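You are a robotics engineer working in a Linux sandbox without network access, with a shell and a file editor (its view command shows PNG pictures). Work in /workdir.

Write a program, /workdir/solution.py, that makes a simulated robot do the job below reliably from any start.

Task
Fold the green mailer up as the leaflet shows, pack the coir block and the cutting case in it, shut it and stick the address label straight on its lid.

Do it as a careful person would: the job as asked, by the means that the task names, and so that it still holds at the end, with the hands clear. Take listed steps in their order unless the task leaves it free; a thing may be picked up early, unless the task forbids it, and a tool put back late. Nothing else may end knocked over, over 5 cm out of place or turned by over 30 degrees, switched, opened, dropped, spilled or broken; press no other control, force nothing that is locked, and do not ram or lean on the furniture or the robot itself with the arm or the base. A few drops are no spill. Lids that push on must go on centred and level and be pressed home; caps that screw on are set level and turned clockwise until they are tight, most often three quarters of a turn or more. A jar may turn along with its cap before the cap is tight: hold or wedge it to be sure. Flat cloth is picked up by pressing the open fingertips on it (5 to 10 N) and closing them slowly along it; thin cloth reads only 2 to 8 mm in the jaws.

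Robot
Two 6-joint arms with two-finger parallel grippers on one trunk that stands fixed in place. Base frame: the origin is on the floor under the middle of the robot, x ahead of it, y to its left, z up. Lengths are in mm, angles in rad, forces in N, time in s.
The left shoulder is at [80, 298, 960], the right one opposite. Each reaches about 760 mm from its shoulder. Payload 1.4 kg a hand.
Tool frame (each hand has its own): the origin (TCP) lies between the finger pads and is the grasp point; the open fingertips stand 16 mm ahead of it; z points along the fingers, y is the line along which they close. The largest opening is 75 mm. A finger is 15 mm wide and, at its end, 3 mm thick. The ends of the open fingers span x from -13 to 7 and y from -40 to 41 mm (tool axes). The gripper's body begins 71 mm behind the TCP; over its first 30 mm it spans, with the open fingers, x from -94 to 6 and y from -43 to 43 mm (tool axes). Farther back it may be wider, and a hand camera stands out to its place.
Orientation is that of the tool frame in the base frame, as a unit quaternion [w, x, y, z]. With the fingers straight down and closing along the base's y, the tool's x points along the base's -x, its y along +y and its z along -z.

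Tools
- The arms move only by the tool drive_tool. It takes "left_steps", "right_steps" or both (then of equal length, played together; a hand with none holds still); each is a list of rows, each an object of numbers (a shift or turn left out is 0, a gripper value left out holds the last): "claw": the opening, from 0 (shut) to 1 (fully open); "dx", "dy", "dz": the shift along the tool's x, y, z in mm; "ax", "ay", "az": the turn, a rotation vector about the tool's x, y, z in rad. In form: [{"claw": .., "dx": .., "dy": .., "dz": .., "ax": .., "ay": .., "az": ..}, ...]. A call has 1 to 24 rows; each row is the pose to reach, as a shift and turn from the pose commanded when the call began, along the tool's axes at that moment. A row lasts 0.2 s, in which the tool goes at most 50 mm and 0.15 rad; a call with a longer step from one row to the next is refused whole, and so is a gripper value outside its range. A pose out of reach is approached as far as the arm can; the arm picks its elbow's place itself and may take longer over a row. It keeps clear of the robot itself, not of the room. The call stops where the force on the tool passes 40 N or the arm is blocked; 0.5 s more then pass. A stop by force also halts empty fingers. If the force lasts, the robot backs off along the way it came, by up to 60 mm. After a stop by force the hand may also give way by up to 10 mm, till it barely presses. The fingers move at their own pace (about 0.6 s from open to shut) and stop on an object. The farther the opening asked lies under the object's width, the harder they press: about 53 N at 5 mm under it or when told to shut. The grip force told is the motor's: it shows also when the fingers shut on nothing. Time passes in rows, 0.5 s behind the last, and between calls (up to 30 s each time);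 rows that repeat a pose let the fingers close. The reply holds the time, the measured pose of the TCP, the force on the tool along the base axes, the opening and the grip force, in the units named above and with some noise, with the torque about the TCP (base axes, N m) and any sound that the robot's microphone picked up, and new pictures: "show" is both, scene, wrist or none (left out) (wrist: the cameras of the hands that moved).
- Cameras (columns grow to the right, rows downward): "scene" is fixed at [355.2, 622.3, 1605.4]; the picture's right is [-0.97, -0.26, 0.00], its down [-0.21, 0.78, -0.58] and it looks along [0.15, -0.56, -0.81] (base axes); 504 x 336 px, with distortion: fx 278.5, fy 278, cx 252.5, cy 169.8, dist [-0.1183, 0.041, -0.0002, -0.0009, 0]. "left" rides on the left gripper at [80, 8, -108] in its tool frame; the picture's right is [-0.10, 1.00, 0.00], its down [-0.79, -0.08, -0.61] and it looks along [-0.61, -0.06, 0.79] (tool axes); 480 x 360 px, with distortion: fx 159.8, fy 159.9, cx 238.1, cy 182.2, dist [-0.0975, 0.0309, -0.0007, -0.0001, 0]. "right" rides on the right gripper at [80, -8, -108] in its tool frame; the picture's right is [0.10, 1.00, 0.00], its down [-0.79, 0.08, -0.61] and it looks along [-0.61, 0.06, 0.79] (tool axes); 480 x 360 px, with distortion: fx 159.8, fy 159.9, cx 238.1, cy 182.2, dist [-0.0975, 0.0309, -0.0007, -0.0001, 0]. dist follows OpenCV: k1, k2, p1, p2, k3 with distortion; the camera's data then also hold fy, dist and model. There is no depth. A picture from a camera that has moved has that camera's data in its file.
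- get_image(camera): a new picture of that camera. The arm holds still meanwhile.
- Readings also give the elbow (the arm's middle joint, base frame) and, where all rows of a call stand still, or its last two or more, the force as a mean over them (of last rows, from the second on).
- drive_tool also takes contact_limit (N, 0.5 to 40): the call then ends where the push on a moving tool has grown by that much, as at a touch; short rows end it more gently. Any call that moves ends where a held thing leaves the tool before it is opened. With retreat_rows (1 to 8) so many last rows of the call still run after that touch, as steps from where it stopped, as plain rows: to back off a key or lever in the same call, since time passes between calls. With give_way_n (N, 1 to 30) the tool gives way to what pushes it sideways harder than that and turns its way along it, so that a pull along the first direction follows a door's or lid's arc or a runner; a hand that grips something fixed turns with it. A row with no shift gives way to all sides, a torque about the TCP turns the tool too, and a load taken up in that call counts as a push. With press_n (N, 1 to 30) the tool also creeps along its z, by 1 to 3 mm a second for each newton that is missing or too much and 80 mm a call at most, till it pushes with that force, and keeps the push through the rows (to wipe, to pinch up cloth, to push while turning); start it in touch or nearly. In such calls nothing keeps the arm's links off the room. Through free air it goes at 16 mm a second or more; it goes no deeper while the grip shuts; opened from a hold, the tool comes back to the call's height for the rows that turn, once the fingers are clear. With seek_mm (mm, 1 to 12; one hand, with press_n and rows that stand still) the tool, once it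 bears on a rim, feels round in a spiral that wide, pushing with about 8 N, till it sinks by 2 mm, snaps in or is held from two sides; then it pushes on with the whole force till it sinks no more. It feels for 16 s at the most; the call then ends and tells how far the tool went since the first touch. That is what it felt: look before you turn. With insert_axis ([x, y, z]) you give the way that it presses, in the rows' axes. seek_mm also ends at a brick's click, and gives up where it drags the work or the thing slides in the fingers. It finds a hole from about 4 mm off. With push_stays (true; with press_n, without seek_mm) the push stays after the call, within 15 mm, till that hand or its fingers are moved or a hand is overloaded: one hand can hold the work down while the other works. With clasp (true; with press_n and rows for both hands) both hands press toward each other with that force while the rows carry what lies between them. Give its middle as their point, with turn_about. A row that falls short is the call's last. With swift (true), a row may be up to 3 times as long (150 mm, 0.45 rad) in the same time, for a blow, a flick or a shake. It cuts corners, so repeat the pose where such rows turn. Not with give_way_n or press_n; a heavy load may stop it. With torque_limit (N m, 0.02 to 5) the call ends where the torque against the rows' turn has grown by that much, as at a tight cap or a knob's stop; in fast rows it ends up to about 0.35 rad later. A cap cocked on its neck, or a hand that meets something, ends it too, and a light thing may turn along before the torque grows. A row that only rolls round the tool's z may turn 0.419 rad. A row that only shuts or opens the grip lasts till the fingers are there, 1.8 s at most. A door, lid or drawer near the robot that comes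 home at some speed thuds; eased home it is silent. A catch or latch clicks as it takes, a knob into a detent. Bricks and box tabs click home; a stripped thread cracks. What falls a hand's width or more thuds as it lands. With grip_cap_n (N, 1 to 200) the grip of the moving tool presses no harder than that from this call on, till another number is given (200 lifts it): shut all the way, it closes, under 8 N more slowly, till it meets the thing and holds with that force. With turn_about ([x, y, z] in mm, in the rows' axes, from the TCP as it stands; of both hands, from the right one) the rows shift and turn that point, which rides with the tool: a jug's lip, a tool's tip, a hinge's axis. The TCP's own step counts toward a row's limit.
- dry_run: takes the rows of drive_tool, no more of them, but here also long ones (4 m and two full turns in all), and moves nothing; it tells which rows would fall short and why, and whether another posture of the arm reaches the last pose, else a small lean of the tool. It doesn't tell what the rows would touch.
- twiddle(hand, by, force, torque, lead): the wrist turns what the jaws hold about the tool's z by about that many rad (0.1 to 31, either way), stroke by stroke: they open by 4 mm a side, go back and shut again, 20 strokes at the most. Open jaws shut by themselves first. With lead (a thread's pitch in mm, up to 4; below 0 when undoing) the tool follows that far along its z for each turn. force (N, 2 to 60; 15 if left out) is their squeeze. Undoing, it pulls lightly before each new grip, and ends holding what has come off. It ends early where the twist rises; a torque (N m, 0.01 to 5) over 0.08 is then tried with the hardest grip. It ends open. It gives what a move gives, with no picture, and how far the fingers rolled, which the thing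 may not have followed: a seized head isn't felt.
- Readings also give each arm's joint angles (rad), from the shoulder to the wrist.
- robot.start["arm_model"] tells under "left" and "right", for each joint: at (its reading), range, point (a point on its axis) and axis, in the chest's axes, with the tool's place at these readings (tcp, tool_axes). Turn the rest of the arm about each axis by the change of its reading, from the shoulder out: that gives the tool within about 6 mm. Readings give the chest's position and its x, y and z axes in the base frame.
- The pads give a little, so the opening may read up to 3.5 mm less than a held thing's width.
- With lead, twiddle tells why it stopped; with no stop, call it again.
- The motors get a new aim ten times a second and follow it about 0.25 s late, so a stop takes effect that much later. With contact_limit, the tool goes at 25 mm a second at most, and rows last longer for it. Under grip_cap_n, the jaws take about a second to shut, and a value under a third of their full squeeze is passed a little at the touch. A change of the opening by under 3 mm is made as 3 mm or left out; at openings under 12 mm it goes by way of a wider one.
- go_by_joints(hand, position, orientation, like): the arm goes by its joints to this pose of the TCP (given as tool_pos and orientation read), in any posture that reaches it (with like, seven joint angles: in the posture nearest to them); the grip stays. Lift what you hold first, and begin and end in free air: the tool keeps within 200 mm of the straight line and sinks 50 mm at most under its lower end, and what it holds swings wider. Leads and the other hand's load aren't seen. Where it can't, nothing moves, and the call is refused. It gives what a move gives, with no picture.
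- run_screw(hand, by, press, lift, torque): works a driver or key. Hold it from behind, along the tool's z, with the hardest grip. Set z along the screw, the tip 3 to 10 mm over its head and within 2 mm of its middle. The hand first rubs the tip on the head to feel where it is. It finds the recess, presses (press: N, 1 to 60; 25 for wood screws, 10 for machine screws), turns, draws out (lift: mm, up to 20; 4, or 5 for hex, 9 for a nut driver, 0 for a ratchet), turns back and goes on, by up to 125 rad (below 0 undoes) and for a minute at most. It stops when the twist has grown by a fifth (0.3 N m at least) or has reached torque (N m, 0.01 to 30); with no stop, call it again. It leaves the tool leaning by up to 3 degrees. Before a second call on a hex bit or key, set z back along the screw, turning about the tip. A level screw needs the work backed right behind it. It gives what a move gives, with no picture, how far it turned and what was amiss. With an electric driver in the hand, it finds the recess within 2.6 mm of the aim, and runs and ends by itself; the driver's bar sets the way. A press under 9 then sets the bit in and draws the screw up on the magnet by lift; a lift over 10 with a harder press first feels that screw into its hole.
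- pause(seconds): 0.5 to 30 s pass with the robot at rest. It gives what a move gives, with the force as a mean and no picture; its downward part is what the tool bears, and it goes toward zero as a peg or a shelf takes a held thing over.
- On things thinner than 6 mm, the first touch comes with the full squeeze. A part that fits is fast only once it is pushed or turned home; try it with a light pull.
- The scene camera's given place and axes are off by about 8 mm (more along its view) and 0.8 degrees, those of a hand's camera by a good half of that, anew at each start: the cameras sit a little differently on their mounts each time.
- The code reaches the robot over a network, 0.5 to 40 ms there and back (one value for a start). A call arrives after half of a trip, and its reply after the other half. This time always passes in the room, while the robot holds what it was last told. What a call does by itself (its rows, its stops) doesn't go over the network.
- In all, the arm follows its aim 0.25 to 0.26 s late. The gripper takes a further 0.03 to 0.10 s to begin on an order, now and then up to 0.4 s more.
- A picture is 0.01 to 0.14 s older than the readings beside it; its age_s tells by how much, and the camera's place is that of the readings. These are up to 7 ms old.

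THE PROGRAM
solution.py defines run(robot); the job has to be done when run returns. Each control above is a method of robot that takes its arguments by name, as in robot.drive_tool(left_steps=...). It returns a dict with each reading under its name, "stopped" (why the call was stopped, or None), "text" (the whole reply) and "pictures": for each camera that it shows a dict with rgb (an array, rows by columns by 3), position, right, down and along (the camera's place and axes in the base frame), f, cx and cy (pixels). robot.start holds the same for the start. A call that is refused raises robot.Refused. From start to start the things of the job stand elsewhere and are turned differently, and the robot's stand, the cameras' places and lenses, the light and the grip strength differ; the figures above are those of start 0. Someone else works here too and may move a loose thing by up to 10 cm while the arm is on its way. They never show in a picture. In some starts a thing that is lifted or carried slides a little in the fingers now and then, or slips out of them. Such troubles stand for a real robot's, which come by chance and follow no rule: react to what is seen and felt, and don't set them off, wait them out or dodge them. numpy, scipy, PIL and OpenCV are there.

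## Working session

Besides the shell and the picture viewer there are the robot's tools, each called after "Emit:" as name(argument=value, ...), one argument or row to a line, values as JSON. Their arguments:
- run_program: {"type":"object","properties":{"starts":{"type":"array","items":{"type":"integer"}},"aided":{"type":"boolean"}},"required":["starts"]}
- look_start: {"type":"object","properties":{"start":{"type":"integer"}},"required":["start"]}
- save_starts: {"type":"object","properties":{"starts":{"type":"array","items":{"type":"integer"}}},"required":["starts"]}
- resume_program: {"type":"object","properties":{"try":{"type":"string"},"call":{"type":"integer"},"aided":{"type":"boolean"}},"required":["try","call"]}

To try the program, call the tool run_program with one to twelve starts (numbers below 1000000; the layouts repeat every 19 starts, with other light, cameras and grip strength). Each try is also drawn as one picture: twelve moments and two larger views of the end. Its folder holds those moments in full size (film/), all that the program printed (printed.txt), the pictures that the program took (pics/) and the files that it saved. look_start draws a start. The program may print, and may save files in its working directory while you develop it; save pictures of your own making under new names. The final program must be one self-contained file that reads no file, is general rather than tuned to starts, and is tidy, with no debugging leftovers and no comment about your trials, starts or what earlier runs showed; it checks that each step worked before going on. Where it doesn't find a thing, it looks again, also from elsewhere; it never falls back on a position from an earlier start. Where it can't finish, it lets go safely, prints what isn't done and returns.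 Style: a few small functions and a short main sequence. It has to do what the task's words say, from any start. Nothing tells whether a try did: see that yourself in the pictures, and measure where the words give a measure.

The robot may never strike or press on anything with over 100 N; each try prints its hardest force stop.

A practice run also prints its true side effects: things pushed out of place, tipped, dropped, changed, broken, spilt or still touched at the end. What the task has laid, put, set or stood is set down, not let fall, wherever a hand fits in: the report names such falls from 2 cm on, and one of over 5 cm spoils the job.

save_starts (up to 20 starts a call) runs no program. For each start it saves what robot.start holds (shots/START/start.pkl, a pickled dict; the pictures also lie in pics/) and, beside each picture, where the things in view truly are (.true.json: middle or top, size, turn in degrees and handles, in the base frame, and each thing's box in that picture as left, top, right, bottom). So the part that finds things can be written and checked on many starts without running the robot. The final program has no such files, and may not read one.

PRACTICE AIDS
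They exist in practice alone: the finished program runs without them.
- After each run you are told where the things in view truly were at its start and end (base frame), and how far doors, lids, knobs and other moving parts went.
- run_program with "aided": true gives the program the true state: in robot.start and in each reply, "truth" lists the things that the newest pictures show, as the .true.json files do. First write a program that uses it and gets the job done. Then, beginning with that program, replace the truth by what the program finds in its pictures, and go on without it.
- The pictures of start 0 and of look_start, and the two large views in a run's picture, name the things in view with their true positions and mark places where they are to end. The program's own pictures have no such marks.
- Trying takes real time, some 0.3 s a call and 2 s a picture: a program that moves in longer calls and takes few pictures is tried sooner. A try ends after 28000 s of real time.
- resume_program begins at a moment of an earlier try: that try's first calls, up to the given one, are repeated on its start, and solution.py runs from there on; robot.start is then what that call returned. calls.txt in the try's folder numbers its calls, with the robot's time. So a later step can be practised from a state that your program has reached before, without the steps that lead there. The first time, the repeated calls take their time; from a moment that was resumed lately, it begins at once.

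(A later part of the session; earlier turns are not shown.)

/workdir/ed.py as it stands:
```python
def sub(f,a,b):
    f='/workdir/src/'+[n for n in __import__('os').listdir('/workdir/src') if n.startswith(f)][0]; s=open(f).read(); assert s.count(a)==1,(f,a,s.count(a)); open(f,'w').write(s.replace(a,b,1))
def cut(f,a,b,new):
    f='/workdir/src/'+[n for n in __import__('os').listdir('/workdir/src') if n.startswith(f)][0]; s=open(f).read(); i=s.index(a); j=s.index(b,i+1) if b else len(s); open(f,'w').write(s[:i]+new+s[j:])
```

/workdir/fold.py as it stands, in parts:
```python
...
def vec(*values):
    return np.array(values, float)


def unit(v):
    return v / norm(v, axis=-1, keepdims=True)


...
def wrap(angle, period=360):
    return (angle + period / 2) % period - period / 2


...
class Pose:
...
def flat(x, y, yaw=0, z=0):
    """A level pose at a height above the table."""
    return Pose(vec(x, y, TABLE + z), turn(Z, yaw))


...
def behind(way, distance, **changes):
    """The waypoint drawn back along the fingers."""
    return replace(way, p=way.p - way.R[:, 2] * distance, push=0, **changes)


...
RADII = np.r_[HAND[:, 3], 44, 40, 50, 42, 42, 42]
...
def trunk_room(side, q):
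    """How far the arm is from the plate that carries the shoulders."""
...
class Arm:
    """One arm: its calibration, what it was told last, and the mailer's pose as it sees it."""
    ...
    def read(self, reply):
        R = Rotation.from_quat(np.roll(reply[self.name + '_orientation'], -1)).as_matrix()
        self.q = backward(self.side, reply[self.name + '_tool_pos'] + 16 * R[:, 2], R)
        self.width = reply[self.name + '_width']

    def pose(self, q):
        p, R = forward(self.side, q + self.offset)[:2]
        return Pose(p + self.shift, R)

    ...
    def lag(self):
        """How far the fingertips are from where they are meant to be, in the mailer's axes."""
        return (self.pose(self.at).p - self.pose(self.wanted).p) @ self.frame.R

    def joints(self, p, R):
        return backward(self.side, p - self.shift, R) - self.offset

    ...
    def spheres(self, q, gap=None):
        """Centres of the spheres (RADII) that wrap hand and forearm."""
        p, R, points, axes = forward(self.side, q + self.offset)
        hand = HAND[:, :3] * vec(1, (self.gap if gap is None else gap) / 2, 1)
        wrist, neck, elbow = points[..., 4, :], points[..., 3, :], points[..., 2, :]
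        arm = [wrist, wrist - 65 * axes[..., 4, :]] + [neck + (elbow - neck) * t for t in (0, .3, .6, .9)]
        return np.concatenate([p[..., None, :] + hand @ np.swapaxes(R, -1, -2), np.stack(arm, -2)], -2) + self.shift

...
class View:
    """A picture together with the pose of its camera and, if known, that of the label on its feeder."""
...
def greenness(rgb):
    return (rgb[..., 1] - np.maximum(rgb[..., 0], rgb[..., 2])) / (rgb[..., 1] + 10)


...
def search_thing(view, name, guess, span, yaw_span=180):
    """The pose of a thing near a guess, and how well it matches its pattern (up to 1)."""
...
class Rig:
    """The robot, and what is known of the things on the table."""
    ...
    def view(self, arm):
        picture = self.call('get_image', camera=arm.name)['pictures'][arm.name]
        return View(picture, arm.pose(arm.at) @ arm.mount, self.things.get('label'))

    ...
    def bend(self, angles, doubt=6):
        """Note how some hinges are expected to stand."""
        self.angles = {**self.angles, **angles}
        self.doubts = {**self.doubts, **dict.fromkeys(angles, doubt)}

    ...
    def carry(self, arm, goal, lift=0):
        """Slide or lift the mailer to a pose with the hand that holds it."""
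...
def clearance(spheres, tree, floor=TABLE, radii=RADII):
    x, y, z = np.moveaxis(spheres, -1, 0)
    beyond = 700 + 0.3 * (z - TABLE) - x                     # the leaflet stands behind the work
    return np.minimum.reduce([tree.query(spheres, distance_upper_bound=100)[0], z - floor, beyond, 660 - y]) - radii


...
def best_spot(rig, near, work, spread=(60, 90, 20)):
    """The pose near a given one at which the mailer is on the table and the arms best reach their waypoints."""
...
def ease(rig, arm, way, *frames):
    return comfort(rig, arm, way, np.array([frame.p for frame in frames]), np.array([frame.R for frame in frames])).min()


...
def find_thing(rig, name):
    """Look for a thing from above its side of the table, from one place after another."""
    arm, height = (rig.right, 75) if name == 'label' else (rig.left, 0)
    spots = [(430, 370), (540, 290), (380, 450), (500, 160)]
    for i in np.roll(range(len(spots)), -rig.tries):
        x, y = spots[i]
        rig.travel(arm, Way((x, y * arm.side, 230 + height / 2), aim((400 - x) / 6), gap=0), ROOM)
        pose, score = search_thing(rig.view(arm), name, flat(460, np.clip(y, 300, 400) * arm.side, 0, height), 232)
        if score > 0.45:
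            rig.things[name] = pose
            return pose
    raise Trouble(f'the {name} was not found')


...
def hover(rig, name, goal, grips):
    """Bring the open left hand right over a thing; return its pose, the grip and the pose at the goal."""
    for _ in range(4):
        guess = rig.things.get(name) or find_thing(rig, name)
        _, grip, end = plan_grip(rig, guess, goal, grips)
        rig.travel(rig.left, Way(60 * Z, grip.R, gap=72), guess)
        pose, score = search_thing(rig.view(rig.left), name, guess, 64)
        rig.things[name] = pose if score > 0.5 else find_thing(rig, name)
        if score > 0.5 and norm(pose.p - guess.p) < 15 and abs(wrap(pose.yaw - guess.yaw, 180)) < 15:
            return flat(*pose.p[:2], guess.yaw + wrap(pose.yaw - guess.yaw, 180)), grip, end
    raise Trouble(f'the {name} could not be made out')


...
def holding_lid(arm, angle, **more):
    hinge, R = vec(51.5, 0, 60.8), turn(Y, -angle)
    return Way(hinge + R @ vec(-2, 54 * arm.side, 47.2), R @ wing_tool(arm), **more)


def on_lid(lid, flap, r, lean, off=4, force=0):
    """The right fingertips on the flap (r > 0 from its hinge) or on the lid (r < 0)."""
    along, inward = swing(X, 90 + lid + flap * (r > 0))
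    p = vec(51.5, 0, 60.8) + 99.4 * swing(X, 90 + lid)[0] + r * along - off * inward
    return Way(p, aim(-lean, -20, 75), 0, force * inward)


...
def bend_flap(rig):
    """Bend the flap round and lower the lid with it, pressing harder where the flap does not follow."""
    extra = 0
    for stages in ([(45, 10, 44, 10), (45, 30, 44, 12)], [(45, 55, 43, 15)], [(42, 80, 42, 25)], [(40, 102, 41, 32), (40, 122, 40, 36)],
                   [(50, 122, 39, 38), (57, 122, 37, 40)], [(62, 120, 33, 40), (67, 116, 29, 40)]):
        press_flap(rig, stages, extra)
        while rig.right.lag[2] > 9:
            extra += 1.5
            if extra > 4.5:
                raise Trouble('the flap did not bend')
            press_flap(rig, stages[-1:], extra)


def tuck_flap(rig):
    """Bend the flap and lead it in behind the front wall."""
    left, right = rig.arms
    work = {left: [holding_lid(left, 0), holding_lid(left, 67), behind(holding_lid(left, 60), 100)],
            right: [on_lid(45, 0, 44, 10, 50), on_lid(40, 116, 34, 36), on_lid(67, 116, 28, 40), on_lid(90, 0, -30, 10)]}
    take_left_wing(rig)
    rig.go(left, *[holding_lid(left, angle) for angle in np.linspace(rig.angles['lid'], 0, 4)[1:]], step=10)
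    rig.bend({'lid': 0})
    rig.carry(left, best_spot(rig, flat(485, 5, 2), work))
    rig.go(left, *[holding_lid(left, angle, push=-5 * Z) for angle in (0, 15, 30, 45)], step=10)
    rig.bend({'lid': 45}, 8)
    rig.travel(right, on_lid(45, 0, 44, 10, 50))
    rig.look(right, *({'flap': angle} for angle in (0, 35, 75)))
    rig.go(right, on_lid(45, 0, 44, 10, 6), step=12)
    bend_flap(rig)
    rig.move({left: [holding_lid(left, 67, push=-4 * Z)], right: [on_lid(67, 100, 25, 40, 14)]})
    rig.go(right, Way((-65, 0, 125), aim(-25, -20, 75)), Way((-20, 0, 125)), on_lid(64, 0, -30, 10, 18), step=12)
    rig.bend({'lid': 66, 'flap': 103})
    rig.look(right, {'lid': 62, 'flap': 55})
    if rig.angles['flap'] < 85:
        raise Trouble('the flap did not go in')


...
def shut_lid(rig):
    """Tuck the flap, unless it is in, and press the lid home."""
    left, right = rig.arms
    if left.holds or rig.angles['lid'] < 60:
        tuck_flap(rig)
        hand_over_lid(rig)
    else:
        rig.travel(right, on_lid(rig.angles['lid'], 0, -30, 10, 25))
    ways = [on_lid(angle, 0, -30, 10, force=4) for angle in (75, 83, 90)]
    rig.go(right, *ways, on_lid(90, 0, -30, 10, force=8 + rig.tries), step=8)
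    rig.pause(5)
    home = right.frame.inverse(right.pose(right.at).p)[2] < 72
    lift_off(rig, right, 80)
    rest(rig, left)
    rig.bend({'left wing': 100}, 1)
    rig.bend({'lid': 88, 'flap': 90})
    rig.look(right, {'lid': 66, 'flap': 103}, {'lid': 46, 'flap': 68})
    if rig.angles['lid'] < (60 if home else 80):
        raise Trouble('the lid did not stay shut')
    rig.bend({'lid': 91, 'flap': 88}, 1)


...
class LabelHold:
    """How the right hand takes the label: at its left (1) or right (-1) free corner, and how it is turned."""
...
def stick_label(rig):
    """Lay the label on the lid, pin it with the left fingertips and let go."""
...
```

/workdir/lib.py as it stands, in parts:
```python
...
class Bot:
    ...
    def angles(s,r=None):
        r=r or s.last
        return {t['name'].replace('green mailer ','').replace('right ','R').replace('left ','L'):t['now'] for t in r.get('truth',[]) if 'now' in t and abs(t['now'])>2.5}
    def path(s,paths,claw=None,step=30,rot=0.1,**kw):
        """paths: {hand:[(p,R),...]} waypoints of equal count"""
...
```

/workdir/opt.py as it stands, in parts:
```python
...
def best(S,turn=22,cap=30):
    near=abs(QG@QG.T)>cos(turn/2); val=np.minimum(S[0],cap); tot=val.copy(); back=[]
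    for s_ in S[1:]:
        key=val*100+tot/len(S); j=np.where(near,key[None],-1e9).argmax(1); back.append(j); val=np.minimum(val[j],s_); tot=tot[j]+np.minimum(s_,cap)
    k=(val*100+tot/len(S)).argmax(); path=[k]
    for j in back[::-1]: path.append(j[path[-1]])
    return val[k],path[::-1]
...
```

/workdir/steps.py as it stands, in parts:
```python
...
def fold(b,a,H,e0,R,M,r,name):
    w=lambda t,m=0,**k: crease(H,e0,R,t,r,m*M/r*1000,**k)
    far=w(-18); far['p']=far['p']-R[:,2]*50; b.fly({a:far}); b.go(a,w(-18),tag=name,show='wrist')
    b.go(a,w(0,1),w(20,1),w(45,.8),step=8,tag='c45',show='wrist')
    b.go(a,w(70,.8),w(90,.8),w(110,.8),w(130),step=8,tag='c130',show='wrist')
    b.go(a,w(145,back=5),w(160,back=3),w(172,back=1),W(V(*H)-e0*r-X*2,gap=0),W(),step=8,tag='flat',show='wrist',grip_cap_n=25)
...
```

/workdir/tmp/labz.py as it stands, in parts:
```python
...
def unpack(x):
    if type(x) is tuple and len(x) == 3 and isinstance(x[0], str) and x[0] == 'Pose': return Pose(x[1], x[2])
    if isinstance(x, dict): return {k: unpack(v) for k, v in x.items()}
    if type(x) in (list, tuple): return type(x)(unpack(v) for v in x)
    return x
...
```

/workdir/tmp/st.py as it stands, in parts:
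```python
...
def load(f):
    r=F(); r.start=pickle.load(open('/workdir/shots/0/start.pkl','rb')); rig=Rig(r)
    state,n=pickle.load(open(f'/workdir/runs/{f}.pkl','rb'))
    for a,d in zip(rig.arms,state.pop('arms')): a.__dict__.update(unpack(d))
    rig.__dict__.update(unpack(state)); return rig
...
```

View /workdir/tmp/c.png

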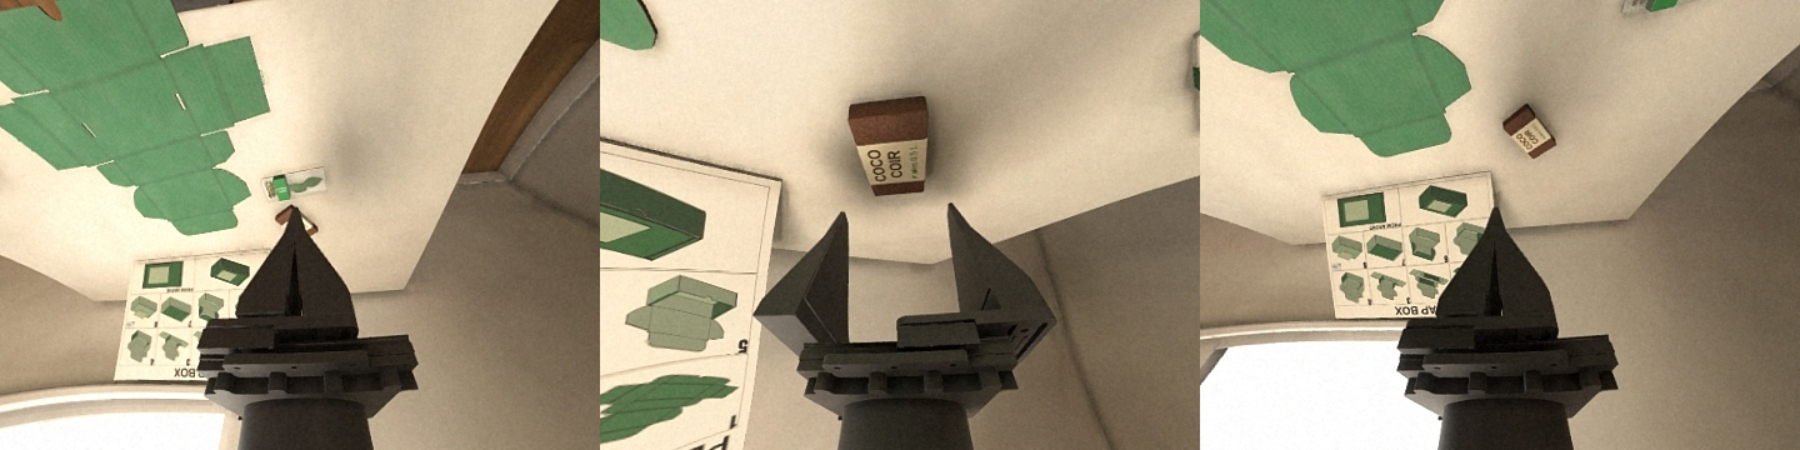

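```bash
cd /workdir; cat > tmp/armarm.py <<'E'
import sys,pickle,glob,os
sys.path.insert(0,'/workdir')
from fold import *
exec(open('tmp/labz.py').read().split('for run in')[0].split('np.set_print')[1].join(['np.set_print','']))
for run in sorted(glob.glob('runs/104*')):
    D=unpack(pickle.load(open(f'{run}/data.pkl','rb')))
    st,n0=pickle.load(open(f'{run}/stick_label.pkl','rb')); A={}
    for d in st.pop('arms'):
        a=Arm.__new__(Arm); a.__dict__.update(unpack(d)); A[a.name]=a
    q={}; best={}
    for m in D['moves']:
        q[m[1]]=m[4]
        if len(q)==2:
            l,r=A['left'].spheres(q['left'],10),A['right'].spheres(q['right'],10)
            d=norm(l[:,None]-r,axis=2)-RADII[:,None]-RADII
            big=d+1e3*((np.arange(17)<11)[:,None]&(np.arange(17)<11))
            w=m[-1].split('<')[0]; w=m[-1].split('<')[-1] if w in ('travel','rest') else w
            if big.min()<best.get(w,(25,))[0]: best[w]=(round(big.min()),m[0],*[int(i) for i in np.unravel_index(big.argmin(),d.shape)])
    print(run[5:],A['right'].frame.p[:2].round(),best)
E
python3 tmp/armarm.py; grep -h LabelHold runs/104*/log.txt | uniq; cat runs/104_start41/printed.txt; sed -n 1,120p src/7_walls.py
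```

```text
104_start21 [492. -36.] {}
104_start25 [505. -66.] {}
104_start28 [484. -50.] {}
104_start32 [498. -81.] {}
104_start35 [501. -47.] {}
104_start37 [493. -44.] {}
104_start40 [472. -37.] {}
104_start41 [511. -85.] {'release': (16, 391, 16, 13)}
104_start43 [485. -61.] {}
104_start45 [495. -76.] {}
   LabelHold(corner=-1, heading=90, roll=-90, pitch=45, flip=0)
   LabelHold(corner=1, heading=-15, roll=90, pitch=22, flip=0)
   LabelHold(corner=1, heading=-15, roll=90, pitch=45, flip=0)
   LabelHold(corner=1, heading=0, roll=90, pitch=15, flip=0)
   LabelHold(corner=1, heading=-15, roll=90, pitch=30, flip=0)
   LabelHold(corner=1, heading=-15, roll=90, pitch=22, flip=0)
   LabelHold(corner=-1, heading=90, roll=-90, pitch=45, flip=0)
   LabelHold(corner=1, heading=-90, roll=-90, pitch=15, flip=180)
   LabelHold(corner=-1, heading=90, roll=-90, pitch=45, flip=0)
   LabelHold(corner=1, heading=-30, roll=90, pitch=22, flip=0)
   LabelHold(corner=1, heading=-30, roll=90, pitch=45, flip=0)
   LabelHold(corner=1, heading=-15, roll=90, pitch=30, flip=0)
smooth_label: a pose was out of reach
# ---------------------------------------------------------------- front and back wall

def swing(out, angle):
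    """For a panel that points to `out` when flat: the direction along it and its inner normal at an angle."""
    return out * cos(angle) + Z * sin(angle), Z * cos(angle) - out * sin(angle)


def touch_down(point):
    return [Way(point + height * Z) for height in (18, 11, 6, 3, 0)]


def press(rig, arm, point, R, side=NIL):
    """Hold the card down with the shut fingertips."""
    rig.travel(arm, Way(vec(*point, 50), R, gap=0))
    rig.go(arm, *touch_down(vec(*point, 3)), Way(push=-14 * Z), Way(push=side - 14 * Z))
    arm.holds, arm.grasped = 'floor', 0


def lift_off(rig, arm, height=40):
    rig.go(arm, Way(), Way(arm.here().p + height * Z))
    arm.holds = None


def pinch(rig, arm, part, thickness=2.3):
    rig.go(arm, Way(gap=0), Way(), grip_cap_n=200)
    if abs(arm.width - thickness) > 1 + thickness / 5:
        raise Trouble(f'the {part} is not in the {arm.name} hand')
    arm.holds, arm.grasped = part, arm.width


def let_go(rig, arm, gap=40, distance=70):
    rig.go(arm, Way(gap=gap), Way(), behind(arm.here(), distance))
    arm.holds = None


MIDDLE = Pose(32 * X, np.eye(3))
FAR_PAIRS = [((0, 150), (0, -150)), ((-80, 115), (80, -115)), ((80, 115), (-80, -115)),
             ((-80, 115), (160, -105)), ((160, 105), (-80, -115)), ((232, 0), (-85, 0))]


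def outstretched(arm, p):
    """The easiest way for a hand to point down at a place."""
    outward = p - shoulder(arm.side)
    return turn(Z, bearing(outward)) @ aim(-np.clip((norm(outward[:2]) - 330) * 0.17, 0, 60))


def plan_stroke(rig, start, goal):
    """How far towards a goal two fingertips far apart can take the blank: its end pose and their tracks."""
    def plan(pair, share):
        frames = [part_way(start @ MIDDLE, goal @ MIDDLE, t) @ MIDDLE.inverse for t in np.linspace(0, share, 7)]
        tracks = {arm: np.array([frame((*point, 3)) for frame in frames]) for arm, point in zip(rig.arms, pair)}
        spare = [min(ease(rig, arm, Way(NIL, outstretched(arm, track[3])), *[Pose(p, np.eye(3)) for p in track[::3]]),
                     track[:, 0].min() - rig.edge - 15) for arm, track in tracks.items()]
        apart = (tracks[rig.left] - tracks[rig.right])[:, 1].min()
        return min(*spare, (apart - 120) / 5, 8) + 6 * share + apart / 300, frames[-1], tracks

    return max((plan(pair[::order], share) for pair, order, share in product(FAR_PAIRS, (1, -1), (1.05, .75, .5, .3))),
               key=lambda plan: plan[0])[1:]


def stroke(rig, goal):
    """Press two fingertips on the flat blank and slide it towards a pose."""
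    start, paths = levelled(rig.left.frame), {}
    end, tracks = plan_stroke(rig, start, goal)
    for arm, track in tracks.items():
        points = ROOM.inverse(track)
        rig.travel(arm, Way(points[0] + 60 * Z, outstretched(arm, track[3]), gap=0), ROOM)
        pushes = [4 * unit(b - a) - 8 * Z for a, b in zip(points, points[1:])]
        paths[arm] = [*touch_down(points[0]), Way(push=-8 * Z), Way(push=pushes[0]),
                      *[Way(p, push=push) for p, push in zip(points[1:], pushes)],
                      Way(push=-8 * Z), Way(), Way(points[-1] + 90 * Z)]
    rig.look(rig.left)
    if norm(rig.left.frame.p - start.p) < 20:
        rig.move({arm: path[:6] for arm, path in paths.items()}, ROOM)
        rig.move({arm: path[6:-3] for arm, path in paths.items()}, ROOM, 12)
        rig.move({arm: path[-3:] for arm, path in paths.items()}, ROOM)
        rig.put_mailer(part_way(start, end, 0.85))
        rig.look(rig.left)


def slide_blank(rig, goal):
    """Turn the blank where there is room for that, then bring it to its goal."""
    middle = vec(max(rig.edge + 115, 410), np.clip(rig.feeder[:, 1].max() + 260, 70, 170))
    for _ in range(16):
        now = rig.left.frame
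        angle, miss = wrap(goal.yaw - now.yaw), goal.p - now.p
        if abs(angle) < 6 and abs(miss[0]) < 10 and abs(miss[1]) < 18:
            return
        if abs(angle) < 40:
            stroke(rig, goal @ Pose(NIL, turn(Z, np.clip(angle, -5, 5))))
        else:
            room = norm((now @ MIDDLE).p[:2] - middle) < 60
            stroke(rig, flat(*middle, now.yaw + room * np.clip(angle, -55, 55)) @ MIDDLE.inverse)
    raise Trouble('the blank would not slide')


def on_front(angle, v, r=30, floor=0, skew=0, **more):
    """Jaws round the front wall, which stands at an angle to the table."""
    along = swing(-X, angle)[0]
    return Way(vec(51.5, v, 1.5) + 103 * swing(-X, floor)[0] + r * along, tool(-along * cos(skew) - Y * sin(skew), Y), **more)


def under_front(u, z):
    """The lower of the open fingers at a place under the front wall."""
    return Way(vec(u, -60, z) + swing(-X, 28)[1] * 37.5, aim(-62, 0, -90), gap=75)


def rock_blank(rig):
    """Rock the blank over the table's edge and take the front wall as it comes up."""
    left, right = rig.arms
    work = {right: [under_front(-135, 60), under_front(-85, 10), on_front(24, -60, floor=8)]}
    slide_blank(rig, best_spot(rig, flat(rig.edge + 112, 80, 58), work, (0, 90, 16)))
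    rig.travel(right, under_front(-135, 60))
    rig.look(right)
    overhang = np.clip(rig.edge - 207, 22, 40)
    point = ROOM.inverse(left.frame.p + left.frame.R[:, 1] * (left.frame.p[0] - rig.edge + overhang) / -left.frame.R[0, 1])
    cramp = np.clip((340 - rig.edge) / 100, 0, 1)
    rig.travel(left, Way(point + 60 * Z, aim(5 + 15 * cramp, 15 + 15 * cramp, -62), gap=0), ROOM)
    rig.go(left, Way(point + 8 * Z), frame=ROOM)
    rig.settle(left)
```

```bash
cd /workdir; cat > tmp/st.py <<'E'
import sys,pickle,glob,os,cv2
sys.path.insert(0,'/workdir')
from fold import *
np.set_printoptions(precision=1,suppress=True,linewidth=200)
def unpack(x):
    if type(x) is tuple and len(x) == 2 and isinstance(x[0], str) and x[0] == 'Hold': return LabelHold(**x[1])
    if type(x) is tuple and len(x) == 3 and isinstance(x[0], str) and x[0] == 'Pose': return Pose(x[1], x[2])
    if isinstance(x, dict): return {k: unpack(v) for k, v in x.items()}
    if type(x) in (list, tuple): return type(x)(unpack(v) for v in x)
    return x
def load(run,step):
    st,n0=pickle.load(open(f'/workdir/runs/{run}/{step}.pkl','rb')); rig=Rig.__new__(Rig); rig.arms=[]
    for d in st.pop('arms'):
        a=Arm.__new__(Arm); a.__dict__.update(unpack(d)); rig.arms.append(a)
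    rig.left,rig.right=rig.arms; rig.__dict__.update(unpack(st)); return rig
def data(run): return unpack(pickle.load(open(f'/workdir/runs/{run}/data.pkl','rb')))
def shot(run,s,feeder=None): return View(dict(rgb=cv2.imread(f'/workdir/runs/{run}/c{s[0]:03d}_{s[1]}.jpg')[...,::-1],**s[-1]),s[6],feeder)
E
cat > tmp/spot.py <<'E'
from st import *
for run in sys.argv[1:]:
    rig=load(run,'shut_lid'); left,right=rig.arms; print(run,rig.edge,rig.things['label'].p,np.degrees(left.offset))
    work = {left: [holding_lid(left, 0), holding_lid(left, 67), behind(holding_lid(left, 60), 100)],
            right: [on_lid(45, 0, 44, 10, 50), on_lid(40, 116, 34, 36), on_lid(67, 116, 28, 40), on_lid(90, 0, -30, 10)]}
    for x,y,yaw in ((485,5,2),(485,-25,2),(509,-25,2),(509,-25,-10),(509,-25,10),(533,-25,2),(509,-55,2),(509,-85,2)):
        f=flat(x,y,yaw); print((x,y,yaw),np.array([ease(rig,a,w,f) for a in work for w in work[a]]),[np.degrees(left.joints(f(w.p),f.R@w.R)).round().astype(int).tolist() for w in work[left][1:]])
E
cd tmp; python3 spot.py 104_start41 104_start21; cat > armarm2.py <<'E'
from st import *
for run in sorted(glob.glob('/workdir/runs/104*')):
    run=os.path.basename(run); D=data(run); rig=load(run,'stick_label'); q={}; out=[]
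    for m in D['moves']:
        q[m[1]]=m[4]
        if m[-1].startswith(('leave_label','stick_label')):
            l,r=rig.left.spheres(q['left'],10),rig.right.spheres(q['right'],10)
            d=(norm(l[:,None]-r,axis=2)-RADII[:,None]-RADII)[:,11:]
            out.append((round(d.min()),*[int(i) for i in np.unravel_index(d.argmin(),d.shape)]))
    print(run,out)
E
python3 armarm2.py
```

```text
104_start41 286.1410674716702 [ 490.6 -337.   810. ] [-0.5 -0.3  1.   2.2 -3.3 -0.7]
(485, 5, 2) [11.1  0.6  5.1 10.3 29.7 32.4 18.9] [[-11, 56, 116, -73, 67, 79], [6, 41, 122, -38, 83, 100]]
(485, -25, 2) [13.5  0.   9.7 13.4 31.6 34.4 21.1] [[-16, 57, 114, -74, 63, 77], [0, 44, 124, -55, 78, 86]]
(509, -25, 2) [13.1  5.1  9.6  9.2 29.8 32.8 18.2] [[-15, 57, 109, -69, 64, 77], [0, 46, 118, -51, 78, 87]]
(509, -25, -10) [  5.6   9.6 -36.1   9.9  28.   30.5  18.5] [[-12, 58, 97, -48, 78, 88], [2, 54, 79, 47, 87, 154]]
(509, -25, 10) [19.6 -3.   0.8  8.3 30.5 33.7 17.7] [[-18, 57, 115, -77, 52, 74], [-3, 47, 128, -73, 68, 75]]
(533, -25, 2) [12.7 10.2  9.6  0.1 27.9 31.  14.9] [[-14, 59, 103, -64, 65, 77], [0, 48, 112, -46, 78, 87]]
(509, -55, 2) [15.6  5.5 14.3 12.1 31.5 34.5 20.2] [[-19, 58, 106, -68, 59, 76], [-5, 47, 118, -59, 74, 80]]
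(509, -85, 2) [18.3  6.7 11.4 14.3 33.  36.  21.8] [[-23, 59, 103, -67, 55, 75], [-10, 49, 117, -63, 69, 76]]
104_start21 235.80101864974472 [ 280. -286.  810.] [ 0.5 -0.2  1.2 -2.1  0.5 -2.5]
(485, 5, 2) [15.5  7.4 10.7 13.  31.  33.7 20.9] [[-13, 57, 112, -67, 62, 80], [2, 44, 119, -40, 77, 95]]
(485, -25, 2) [18.   7.2 15.2 15.6 32.9 35.6 22.9] [[-18, 58, 110, -67, 58, 78], [-3, 46, 120, -52, 73, 85]]
(509, -25, 2) [17.6 12.2 15.1 12.1 31.2 34.1 20.3] [[-17, 59, 104, -62, 59, 79], [-3, 48, 114, -48, 73, 85]]
(509, -25, -10) [ -1.9  14.4 -23.6  12.6  29.4  31.9  20.6] [[-14, 60, 92, -43, 74, 88], [-1, 54, 80, 36, 83, 142]]
(509, -25, 10) [24.3  4.5  6.6 11.4 31.8 35.  19.9] [[-20, 58, 110, -70, 48, 76], [-6, 48, 124, -67, 62, 76]]
(533, -25, 2) [17.2 17.2 15.   7.3 29.4 32.4 17.3] [[-16, 61, 97, -57, 60, 79], [-2, 50, 108, -43, 73, 86]]
(509, -55, 2) [20.1 12.9 19.6 14.5 32.8 31.5 22.1] [[-21, 60, 101, -61, 55, 77], [-7, 49, 113, -54, 68, 80]]
(509, -85, 2) [19.7 14.3 17.4 16.3 34.3 21.2 23.6] [[-25, 61, 98, -60, 51, 76], [-12, 50, 112, -57, 64, 77]]
104_start21 [(122, 10, 3), (151, 10, 2), (147, 10, 2), (147, 10, 2), (160, 10, 2), (174, 10, 2), (193, 10, 2)]
104_start25 [(129, 15, 3), (85, 16, 1), (68, 15, 1), (66, 15, 1), (69, 16, 1), (69, 16, 1), (51, 16, 1)]
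104_start28 [(93, 15, 3), (73, 15, 2), (47, 15, 2), (42, 15, 2), (45, 15, 2), (44, 15, 2), (28, 16, 2)]
104_start32 [(120, 15, 1), (78, 16, 1), (68, 15, 1), (65, 15, 1), (68, 15, 1), (74, 16, 1), (63, 16, 1)]
104_start35 [(124, 14, 1), (102, 15, 1), (80, 15, 1), (78, 15, 1), (83, 15, 1), (88, 15, 1), (74, 16, 1)]
104_start37 [(130, 14, 1), (107, 15, 1), (82, 15, 1), (78, 15, 1), (86, 15, 1), (89, 15, 1), (78, 16, 1)]
104_start40 []
104_start41 [(95, 15, 3), (58, 16, 2), (42, 15, 2), (41, 15, 2), (39, 15, 2), (34, 16, 2)]
104_start43 [(82, 14, 3), (54, 15, 2), (28, 15, 2), (27, 15, 2), (31, 15, 2), (31, 15, 2)]
104_start45 [(116, 15, 1), (68, 16, 1), (59, 15, 1), (58, 15, 1), (61, 16, 1), (58, 16, 1), (38, 16, 1)]
```

```bash
cd /workdir; sed -n 150,233p src/7_walls.py; cd tmp; cat > fa.py <<'E'
from st import *
for run in sorted(glob.glob('/workdir/runs/104*')):
    run=os.path.basename(run); D=data(run); rig=load(run,'fold_back'); q={}; out=[]
    for m in D['moves']:
        q[m[1]]=m[4]
        if m[-1].startswith(('fold_back','lift_off<fold_back')) and len(q)==2:
            l,r=rig.left.spheres(q['left'],10),rig.right.spheres(q['right'],10)
            d=(norm(l[:,None]-r,axis=2)-RADII[:,None]-RADII)
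            out.append((m[0],round(d.min()),*[int(i) for i in np.unravel_index(d.argmin(),d.shape)],'arm',round(d[:,11:].min()),round(clearance(r,cKDTree(rig.feeder))[11:].min()),round(trunk_room(-1,q['right']))))
    print(run,*out[:4])
E
python3 fa.py; grep -c leant ../runs/*/log.txt | grep -v ':0'
```

```text
def crease_walls(rig):
    """Crease both walls with the right hand, so that the front wall and the lid stand off the table."""
    left, right, holder = *rig.arms, aim(5, 28, -90)
    take_front(rig)
    rig.travel(left, Way((72, -20, 120), holder))
    rig.look(left)
    work = {right: [on_front(24, -60), on_front(55, -60, floor=45), on_front(82, -60)],
            left: [Way(vec(72, -20, 3), holder), front_work(60, floor=19), front_work(152)]}
    rig.carry(right, best_spot(rig, flat(450, 80, 58), work))
    rig.travel(left, Way((72, -20, 120), holder))
    rig.look(left)
    press(rig, left, (72, -20), holder, -X)
    rig.go(right, *[on_front(floor + 10, -60, floor=floor) for floor in (15, 30, 45)], step=12)
    rig.pause(4)
    rig.go(right, on_front(35, -60, floor=25), step=12)
    lift_off(rig, left, 30)
    rig.go(left, Way((50, 140, 150)))
    rig.go(right, on_front(35, -60, floor=10), on_front(35, -60, push=-2 * Z),
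           *[on_front(angle, -60, push=-3.5 * Z) for angle in (50, 65, 82)])
    rig.go(right, on_front(65, -60), on_front(45, -60))
    let_go(rig, right)
    rig.bend({'floor': 16, 'back': 16, 'front': 36}, 10)
    rest(rig, right)


def fold_front(rig):
    """Fold the front wall far over, so that it springs back to upright."""
    left = rig.left
    rig.travel(left, front_work(80, 110, floor=19, gap=40))
    rig.look(left)
    floor = rig.angles['floor']
    angle = rig.angles['front'] + floor
    rig.go(left, front_work(angle + 10, 75, floor=floor), front_work(angle, floor=floor))
    pinch(rig, left, 'front wall')
    rig.go(left, front_work(angle), *[front_work(a, push=-Z * (7 if a > 125 else 3.5)) for a in np.linspace(angle + 10, 152, 7)])
    rig.pause(5)
    rig.go(left, *[front_work(a, push=-Z) for a in (135, 115, 91)])
    work = {left: [on_flap(19), behind(on_flap(29), 70), on_flap(90), on_flap(146)], rig.right: [Way(vec(8, -50, 3), FLOOR_HOLDER)]}
    rig.bend({'front': 85, 'left front ear': -12, 'right front ear': -12})
    rig.carry(left, best_spot(rig, flat(430, 50, 65), work))
    rig.go(left, Way(gap=50), front_work(100, 110, floor=floor))
    left.holds = None
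    rig.look(left)
    if rig.angles['front'] < 70:
        raise Trouble('the front wall did not stay up')


FLOOR_HOLDER = aim(-14, 10, -90)


def take_flap(rig):
    left = rig.left
    if left.holds != 'flap':
        rig.travel(left, behind(on_flap(max(rig.angles['back'], 60)), 90, gap=40))
        rig.look(left)
        angle, lid = rig.angles['back'], rig.angles['lid']
        rig.travel(left, behind(on_flap(angle + 10 * (angle < 40), lid), 70))
        rig.go(left, behind(on_flap(angle, lid), 65), on_flap(angle, lid))
        pinch(rig, left, 'flap')


def fold_back(rig):
    """Fold the back wall far over by the lid's flap; the left hand keeps the flap."""
    left, right = rig.arms
    rig.travel(left, behind(on_flap(max(rig.angles['back'], 60)), 90, gap=40))
    rig.travel(right, Way((8, -50, 100), FLOOR_HOLDER, gap=0))
    rig.look(right)
    press(rig, right, (8, -50), FLOOR_HOLDER, X)
    rig.bend({'floor': 0}, 0.01)
    take_flap(rig)
    rig.go(left, *[on_flap(a, push=1.6 * swing(X, a)[1]) for a in np.linspace(rig.angles['back'] + 10, 96, 8)])
    lift_off(rig, right, 20)
    rig.go(right, Way((-10, -60, 80)), Way((-90, -110, 110), aim(-25, 10, -80)))
    rig.bend({'back': 96})
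    rest(rig, right)
    rig.go(left, *[on_flap(a, push=-Z * (5 if a > 130 else 3)) for a in (96, 105, 115, 125, 135, 146)])
    rig.pause(6)
    rig.go(left, *[on_flap(a, push=-Z) for a in (135, 120, 105, 89)])
    rig.bend({'back': 85})
    rig.bend({'lid': 5, 'flap': 0}, 3)


104_start21 (163, 54, 3, 10, 'arm', 56, 137, 204) (164, 41, 3, 10, 'arm', 55, 153, 206) (165, 138, 5, 10, 'arm', 182, 185, 236) (167, 209, 12, 7, 'arm', 256, 373, 184)
104_start25 (145, 51, 6, 13, 'arm', 51, 136, 203) (146, 42, 3, 10, 'arm', 54, 152, 206) (147, 131, 5, 10, 'arm', 174, 203, 221) (149, 207, 12, 7, 'arm', 253, 373, 182)
104_start28 (139, 51, 3, 10, 'arm', 54, 137, 206) (140, 41, 3, 10, 'arm', 53, 150, 206) (141, 137, 5, 10, 'arm', 182, 181, 242) (143, 205, 12, 7, 'arm', 255, 375, 184)
104_start32 (154, 48, 3, 10, 'arm', 59, 140, 228) (155, 39, 3, 10, 'arm', 60, 151, 230) (156, 139, 5, 10, 'arm', 186, 198, 238) (158, 212, 12, 7, 'arm', 256, 373, 178)
104_start35 (152, 50, 3, 10, 'arm', 51, 139, 218) (153, 37, 3, 10, 'arm', 52, 157, 220) (154, 130, 6, 10, 'arm', 175, 200, 235) (156, 215, 12, 7, 'arm', 260, 374, 181)
104_start37 (154, 50, 6, 13, 'arm', 50, 138, 220) (155, 46, 3, 10, 'arm', 51, 150, 220) (156, 133, 5, 10, 'arm', 176, 201, 234) (158, 194, 12, 7, 'arm', 243, 373, 178)
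104_start40 (137, 48, 6, 13, 'arm', 48, 137, 200) (138, 43, 3, 10, 'arm', 49, 153, 202) (139, 131, 5, 10, 'arm', 173, 200, 227) (141, 201, 12, 7, 'arm', 251, 374, 183)
104_start41 (154, 50, 6, 13, 'arm', 50, 141, 229) (155, 42, 3, 10, 'arm', 50, 151, 228) (156, 128, 5, 10, 'arm', 174, 197, 242) (158, 191, 12, 7, 'arm', 240, 374, 180)
104_start43 (227, 51, 3, 10, 'arm', 57, 137, 202) (228, 40, 3, 10, 'arm', 56, 151, 202) (229, 137, 5, 10, 'arm', 184, 182, 238) (231, 205, 12, 7, 'arm', 253, 373, 183)
104_start45 (143, 51, 3, 10, 'arm', 58, 138, 218) (144, 38, 3, 10, 'arm', 60, 155, 222) (145, 140, 5, 10, 'arm', 186, 183, 242) (147, 208, 12, 7, 'arm', 254, 373, 183)
../runs/058_start0/log.txt:1
../runs/089_start5/log.txt:1
../runs/091_start10/log.txt:1
../runs/097_start18/log.txt:4
../runs/098_start25/log.txt:1
../runs/104_start40/log.txt:1
../runs/104_start41/log.txt:7
```

```bash
cd /workdir; cat > tmp/e2.py <<'E'
from ed import *
sub('7',"np.linspace(rig.angles['back'] + 10, 96, 8)","np.linspace(rig.angles['back'] + 10, 92, 8)")
sub('7',"rig.bend({'back': 96})","rig.bend({'back': 92})")
# flap
sub('8p',"        while rig.right.lag[2] > 9:","        while rig.right.lag @ unit(on_lid(*stages[-1], force=1).push) < -9:")
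sub('8p',"rig.carry(left, best_spot(rig, flat(485, 5, 2), work))","rig.carry(left, best_spot(rig, flat(485, -5, 2), work, (60, 45, 20)))")
sub('8p',".p)[2] < 72",".p)[2] < 64")
sub('8p',"(60 if home else 80)","(74 if home else 84)")
# things
sub('6',"""        if score > 0.45:
            rig.things[name] = pose""","""        if score > 0.45 and (name != 'label' or norm(pose.p - arm.frame.p) > 170):
            rig.things[name] = pose""")
sub('6',"""        rig.things[name] = pose if score > 0.5 else find_thing(rig, name)
        if score > 0.5 and norm(pose.p - guess.p) < 15 and abs(wrap(pose.yaw - guess.yaw, 180)) < 15:
            return flat(*pose.p[:2], guess.yaw + wrap(pose.yaw - guess.yaw, 180)), grip, end
""","""        if score > 0.4 and norm(pose.p - guess.p) < 15 and abs(wrap(pose.yaw - guess.yaw, 180)) < 15:
            rig.things[name] = pose
            return flat(*pose.p[:2], guess.yaw + wrap(pose.yaw - guess.yaw, 180)), grip, end
        rig.things[name] = pose if score > 0.5 else find_thing(rig, name)
""")
E
PYTHONPATH=. python3 tmp/e2.py; ./b 'show=()'|tail -1; cd tmp; cat > thingev.py <<'E'
from st import *
import fold
from multiprocessing import Pool
c0=fold.colours
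def c1(view):
    bright = view.rgb.max(2)
    pale = view.rgb[(view.rgb.min(2) > 0.68 * bright) & (bright >= np.median(bright))]
    cast = pale.mean(0) if len(pale)>500 else np.ones(3)
    red, green, _ = np.moveaxis(view.rgb/cast*cast.mean(), -1, 0)
    return np.stack([(greenness(view.rgb) - 0.02) / 0.14, ((red - green) / (red + 10) - 0.08) / 0.16,
                     (0.85 - bright / np.percentile(bright, 85)) / 0.3], -1).clip(0, 1).astype(np.float32)
def one(run):
    run=os.path.basename(run); out=[]
    try: D=data(run)
    except: return out
    log=open(f'/workdir/runs/{run}/log.txt').read()
    for s in D['shots']:
        if f'\n{s[0]} THING coir block' not in log and f'\n{s[0]} THING packed coir block' not in log or 'coir block' not in s[5]: continue
        t=s[5]['coir block']; g=Pose(vec(*t['centre'][:2],t['centre'][2]-8),np.eye(3)); v=shot(run,s); r=[]
        for c in (c0,c1):
            fold.colours=c; p,sc=search_thing(v,'coir block',g,32); r+=[sc,norm((p.p-g.p)[:2])]
        out.append((run,s[0],s[9].split('<')[0],*r))
    return out
R=sum(Pool(3).map(one,sorted(glob.glob('/workdir/runs/10[24]*'))),[])
for w in {r[2] for r in R}:
    a=np.array([r[3:] for r in R if r[2]==w]); print(w,len(a),a.mean(0).round(2).tolist(),np.percentile(a,10,axis=0).round(2).tolist())
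for r in R:
    if min(r[3],r[5])<0.55 and r[1]<100: print(r[:3],np.round(r[3:],2).tolist())
E
python3 thingev.py
```

```text
look 40 [0.62, 7.4, 0.61, 7.55] [0.29, 1.71, 0.3, 1.87]
find_thing 45 [0.57, 8.16, 0.64, 7.95] [0.35, 2.46, 0.39, 2.46]
hover 51 [0.71, 6.59, 0.77, 6.55] [0.47, 1.71, 0.62, 1.89]
('102_start24', 54, 'find_thing') [0.35, 8.62, 0.36, 8.62]
('102_start26', 54, 'find_thing') [0.42, 2.24, 0.61, 2.24]
('102_start26', 56, 'find_thing') [0.45, 5.31, 0.76, 4.62]
('102_start31', 92, 'find_thing') [0.0, 63.92, 0.0, 63.92]
('104_start21', 75, 'find_thing') [0.45, 8.5, 0.45, 8.5]
('104_start43', 54, 'find_thing') [0.39, 8.77, 0.48, 8.77]
('104_start43', 73, 'hover') [0.47, 12.83, 0.65, 12.01]
('104_start43', 75, 'find_thing') [0.37, 11.54, 0.45, 10.02]
('104_start43', 77, 'find_thing') [0.55, 7.34, 0.7, 7.86]
('104_start43', 79, 'hover') [0.46, 11.88, 0.61, 11.37]
('104_start43', 81, 'find_thing') [0.39, 10.25, 0.46, 10.48]
('104_start43', 85, 'hover') [0.46, 12.32, 0.61, 11.87]
('104_start43', 87, 'find_thing') [0.38, 9.48, 0.46, 9.48]
('104_start43', 91, 'hover') [0.47, 11.98, 0.61, 11.87]
('104_start43', 93, 'find_thing') [0.36, 10.22, 0.45, 11.05]
```

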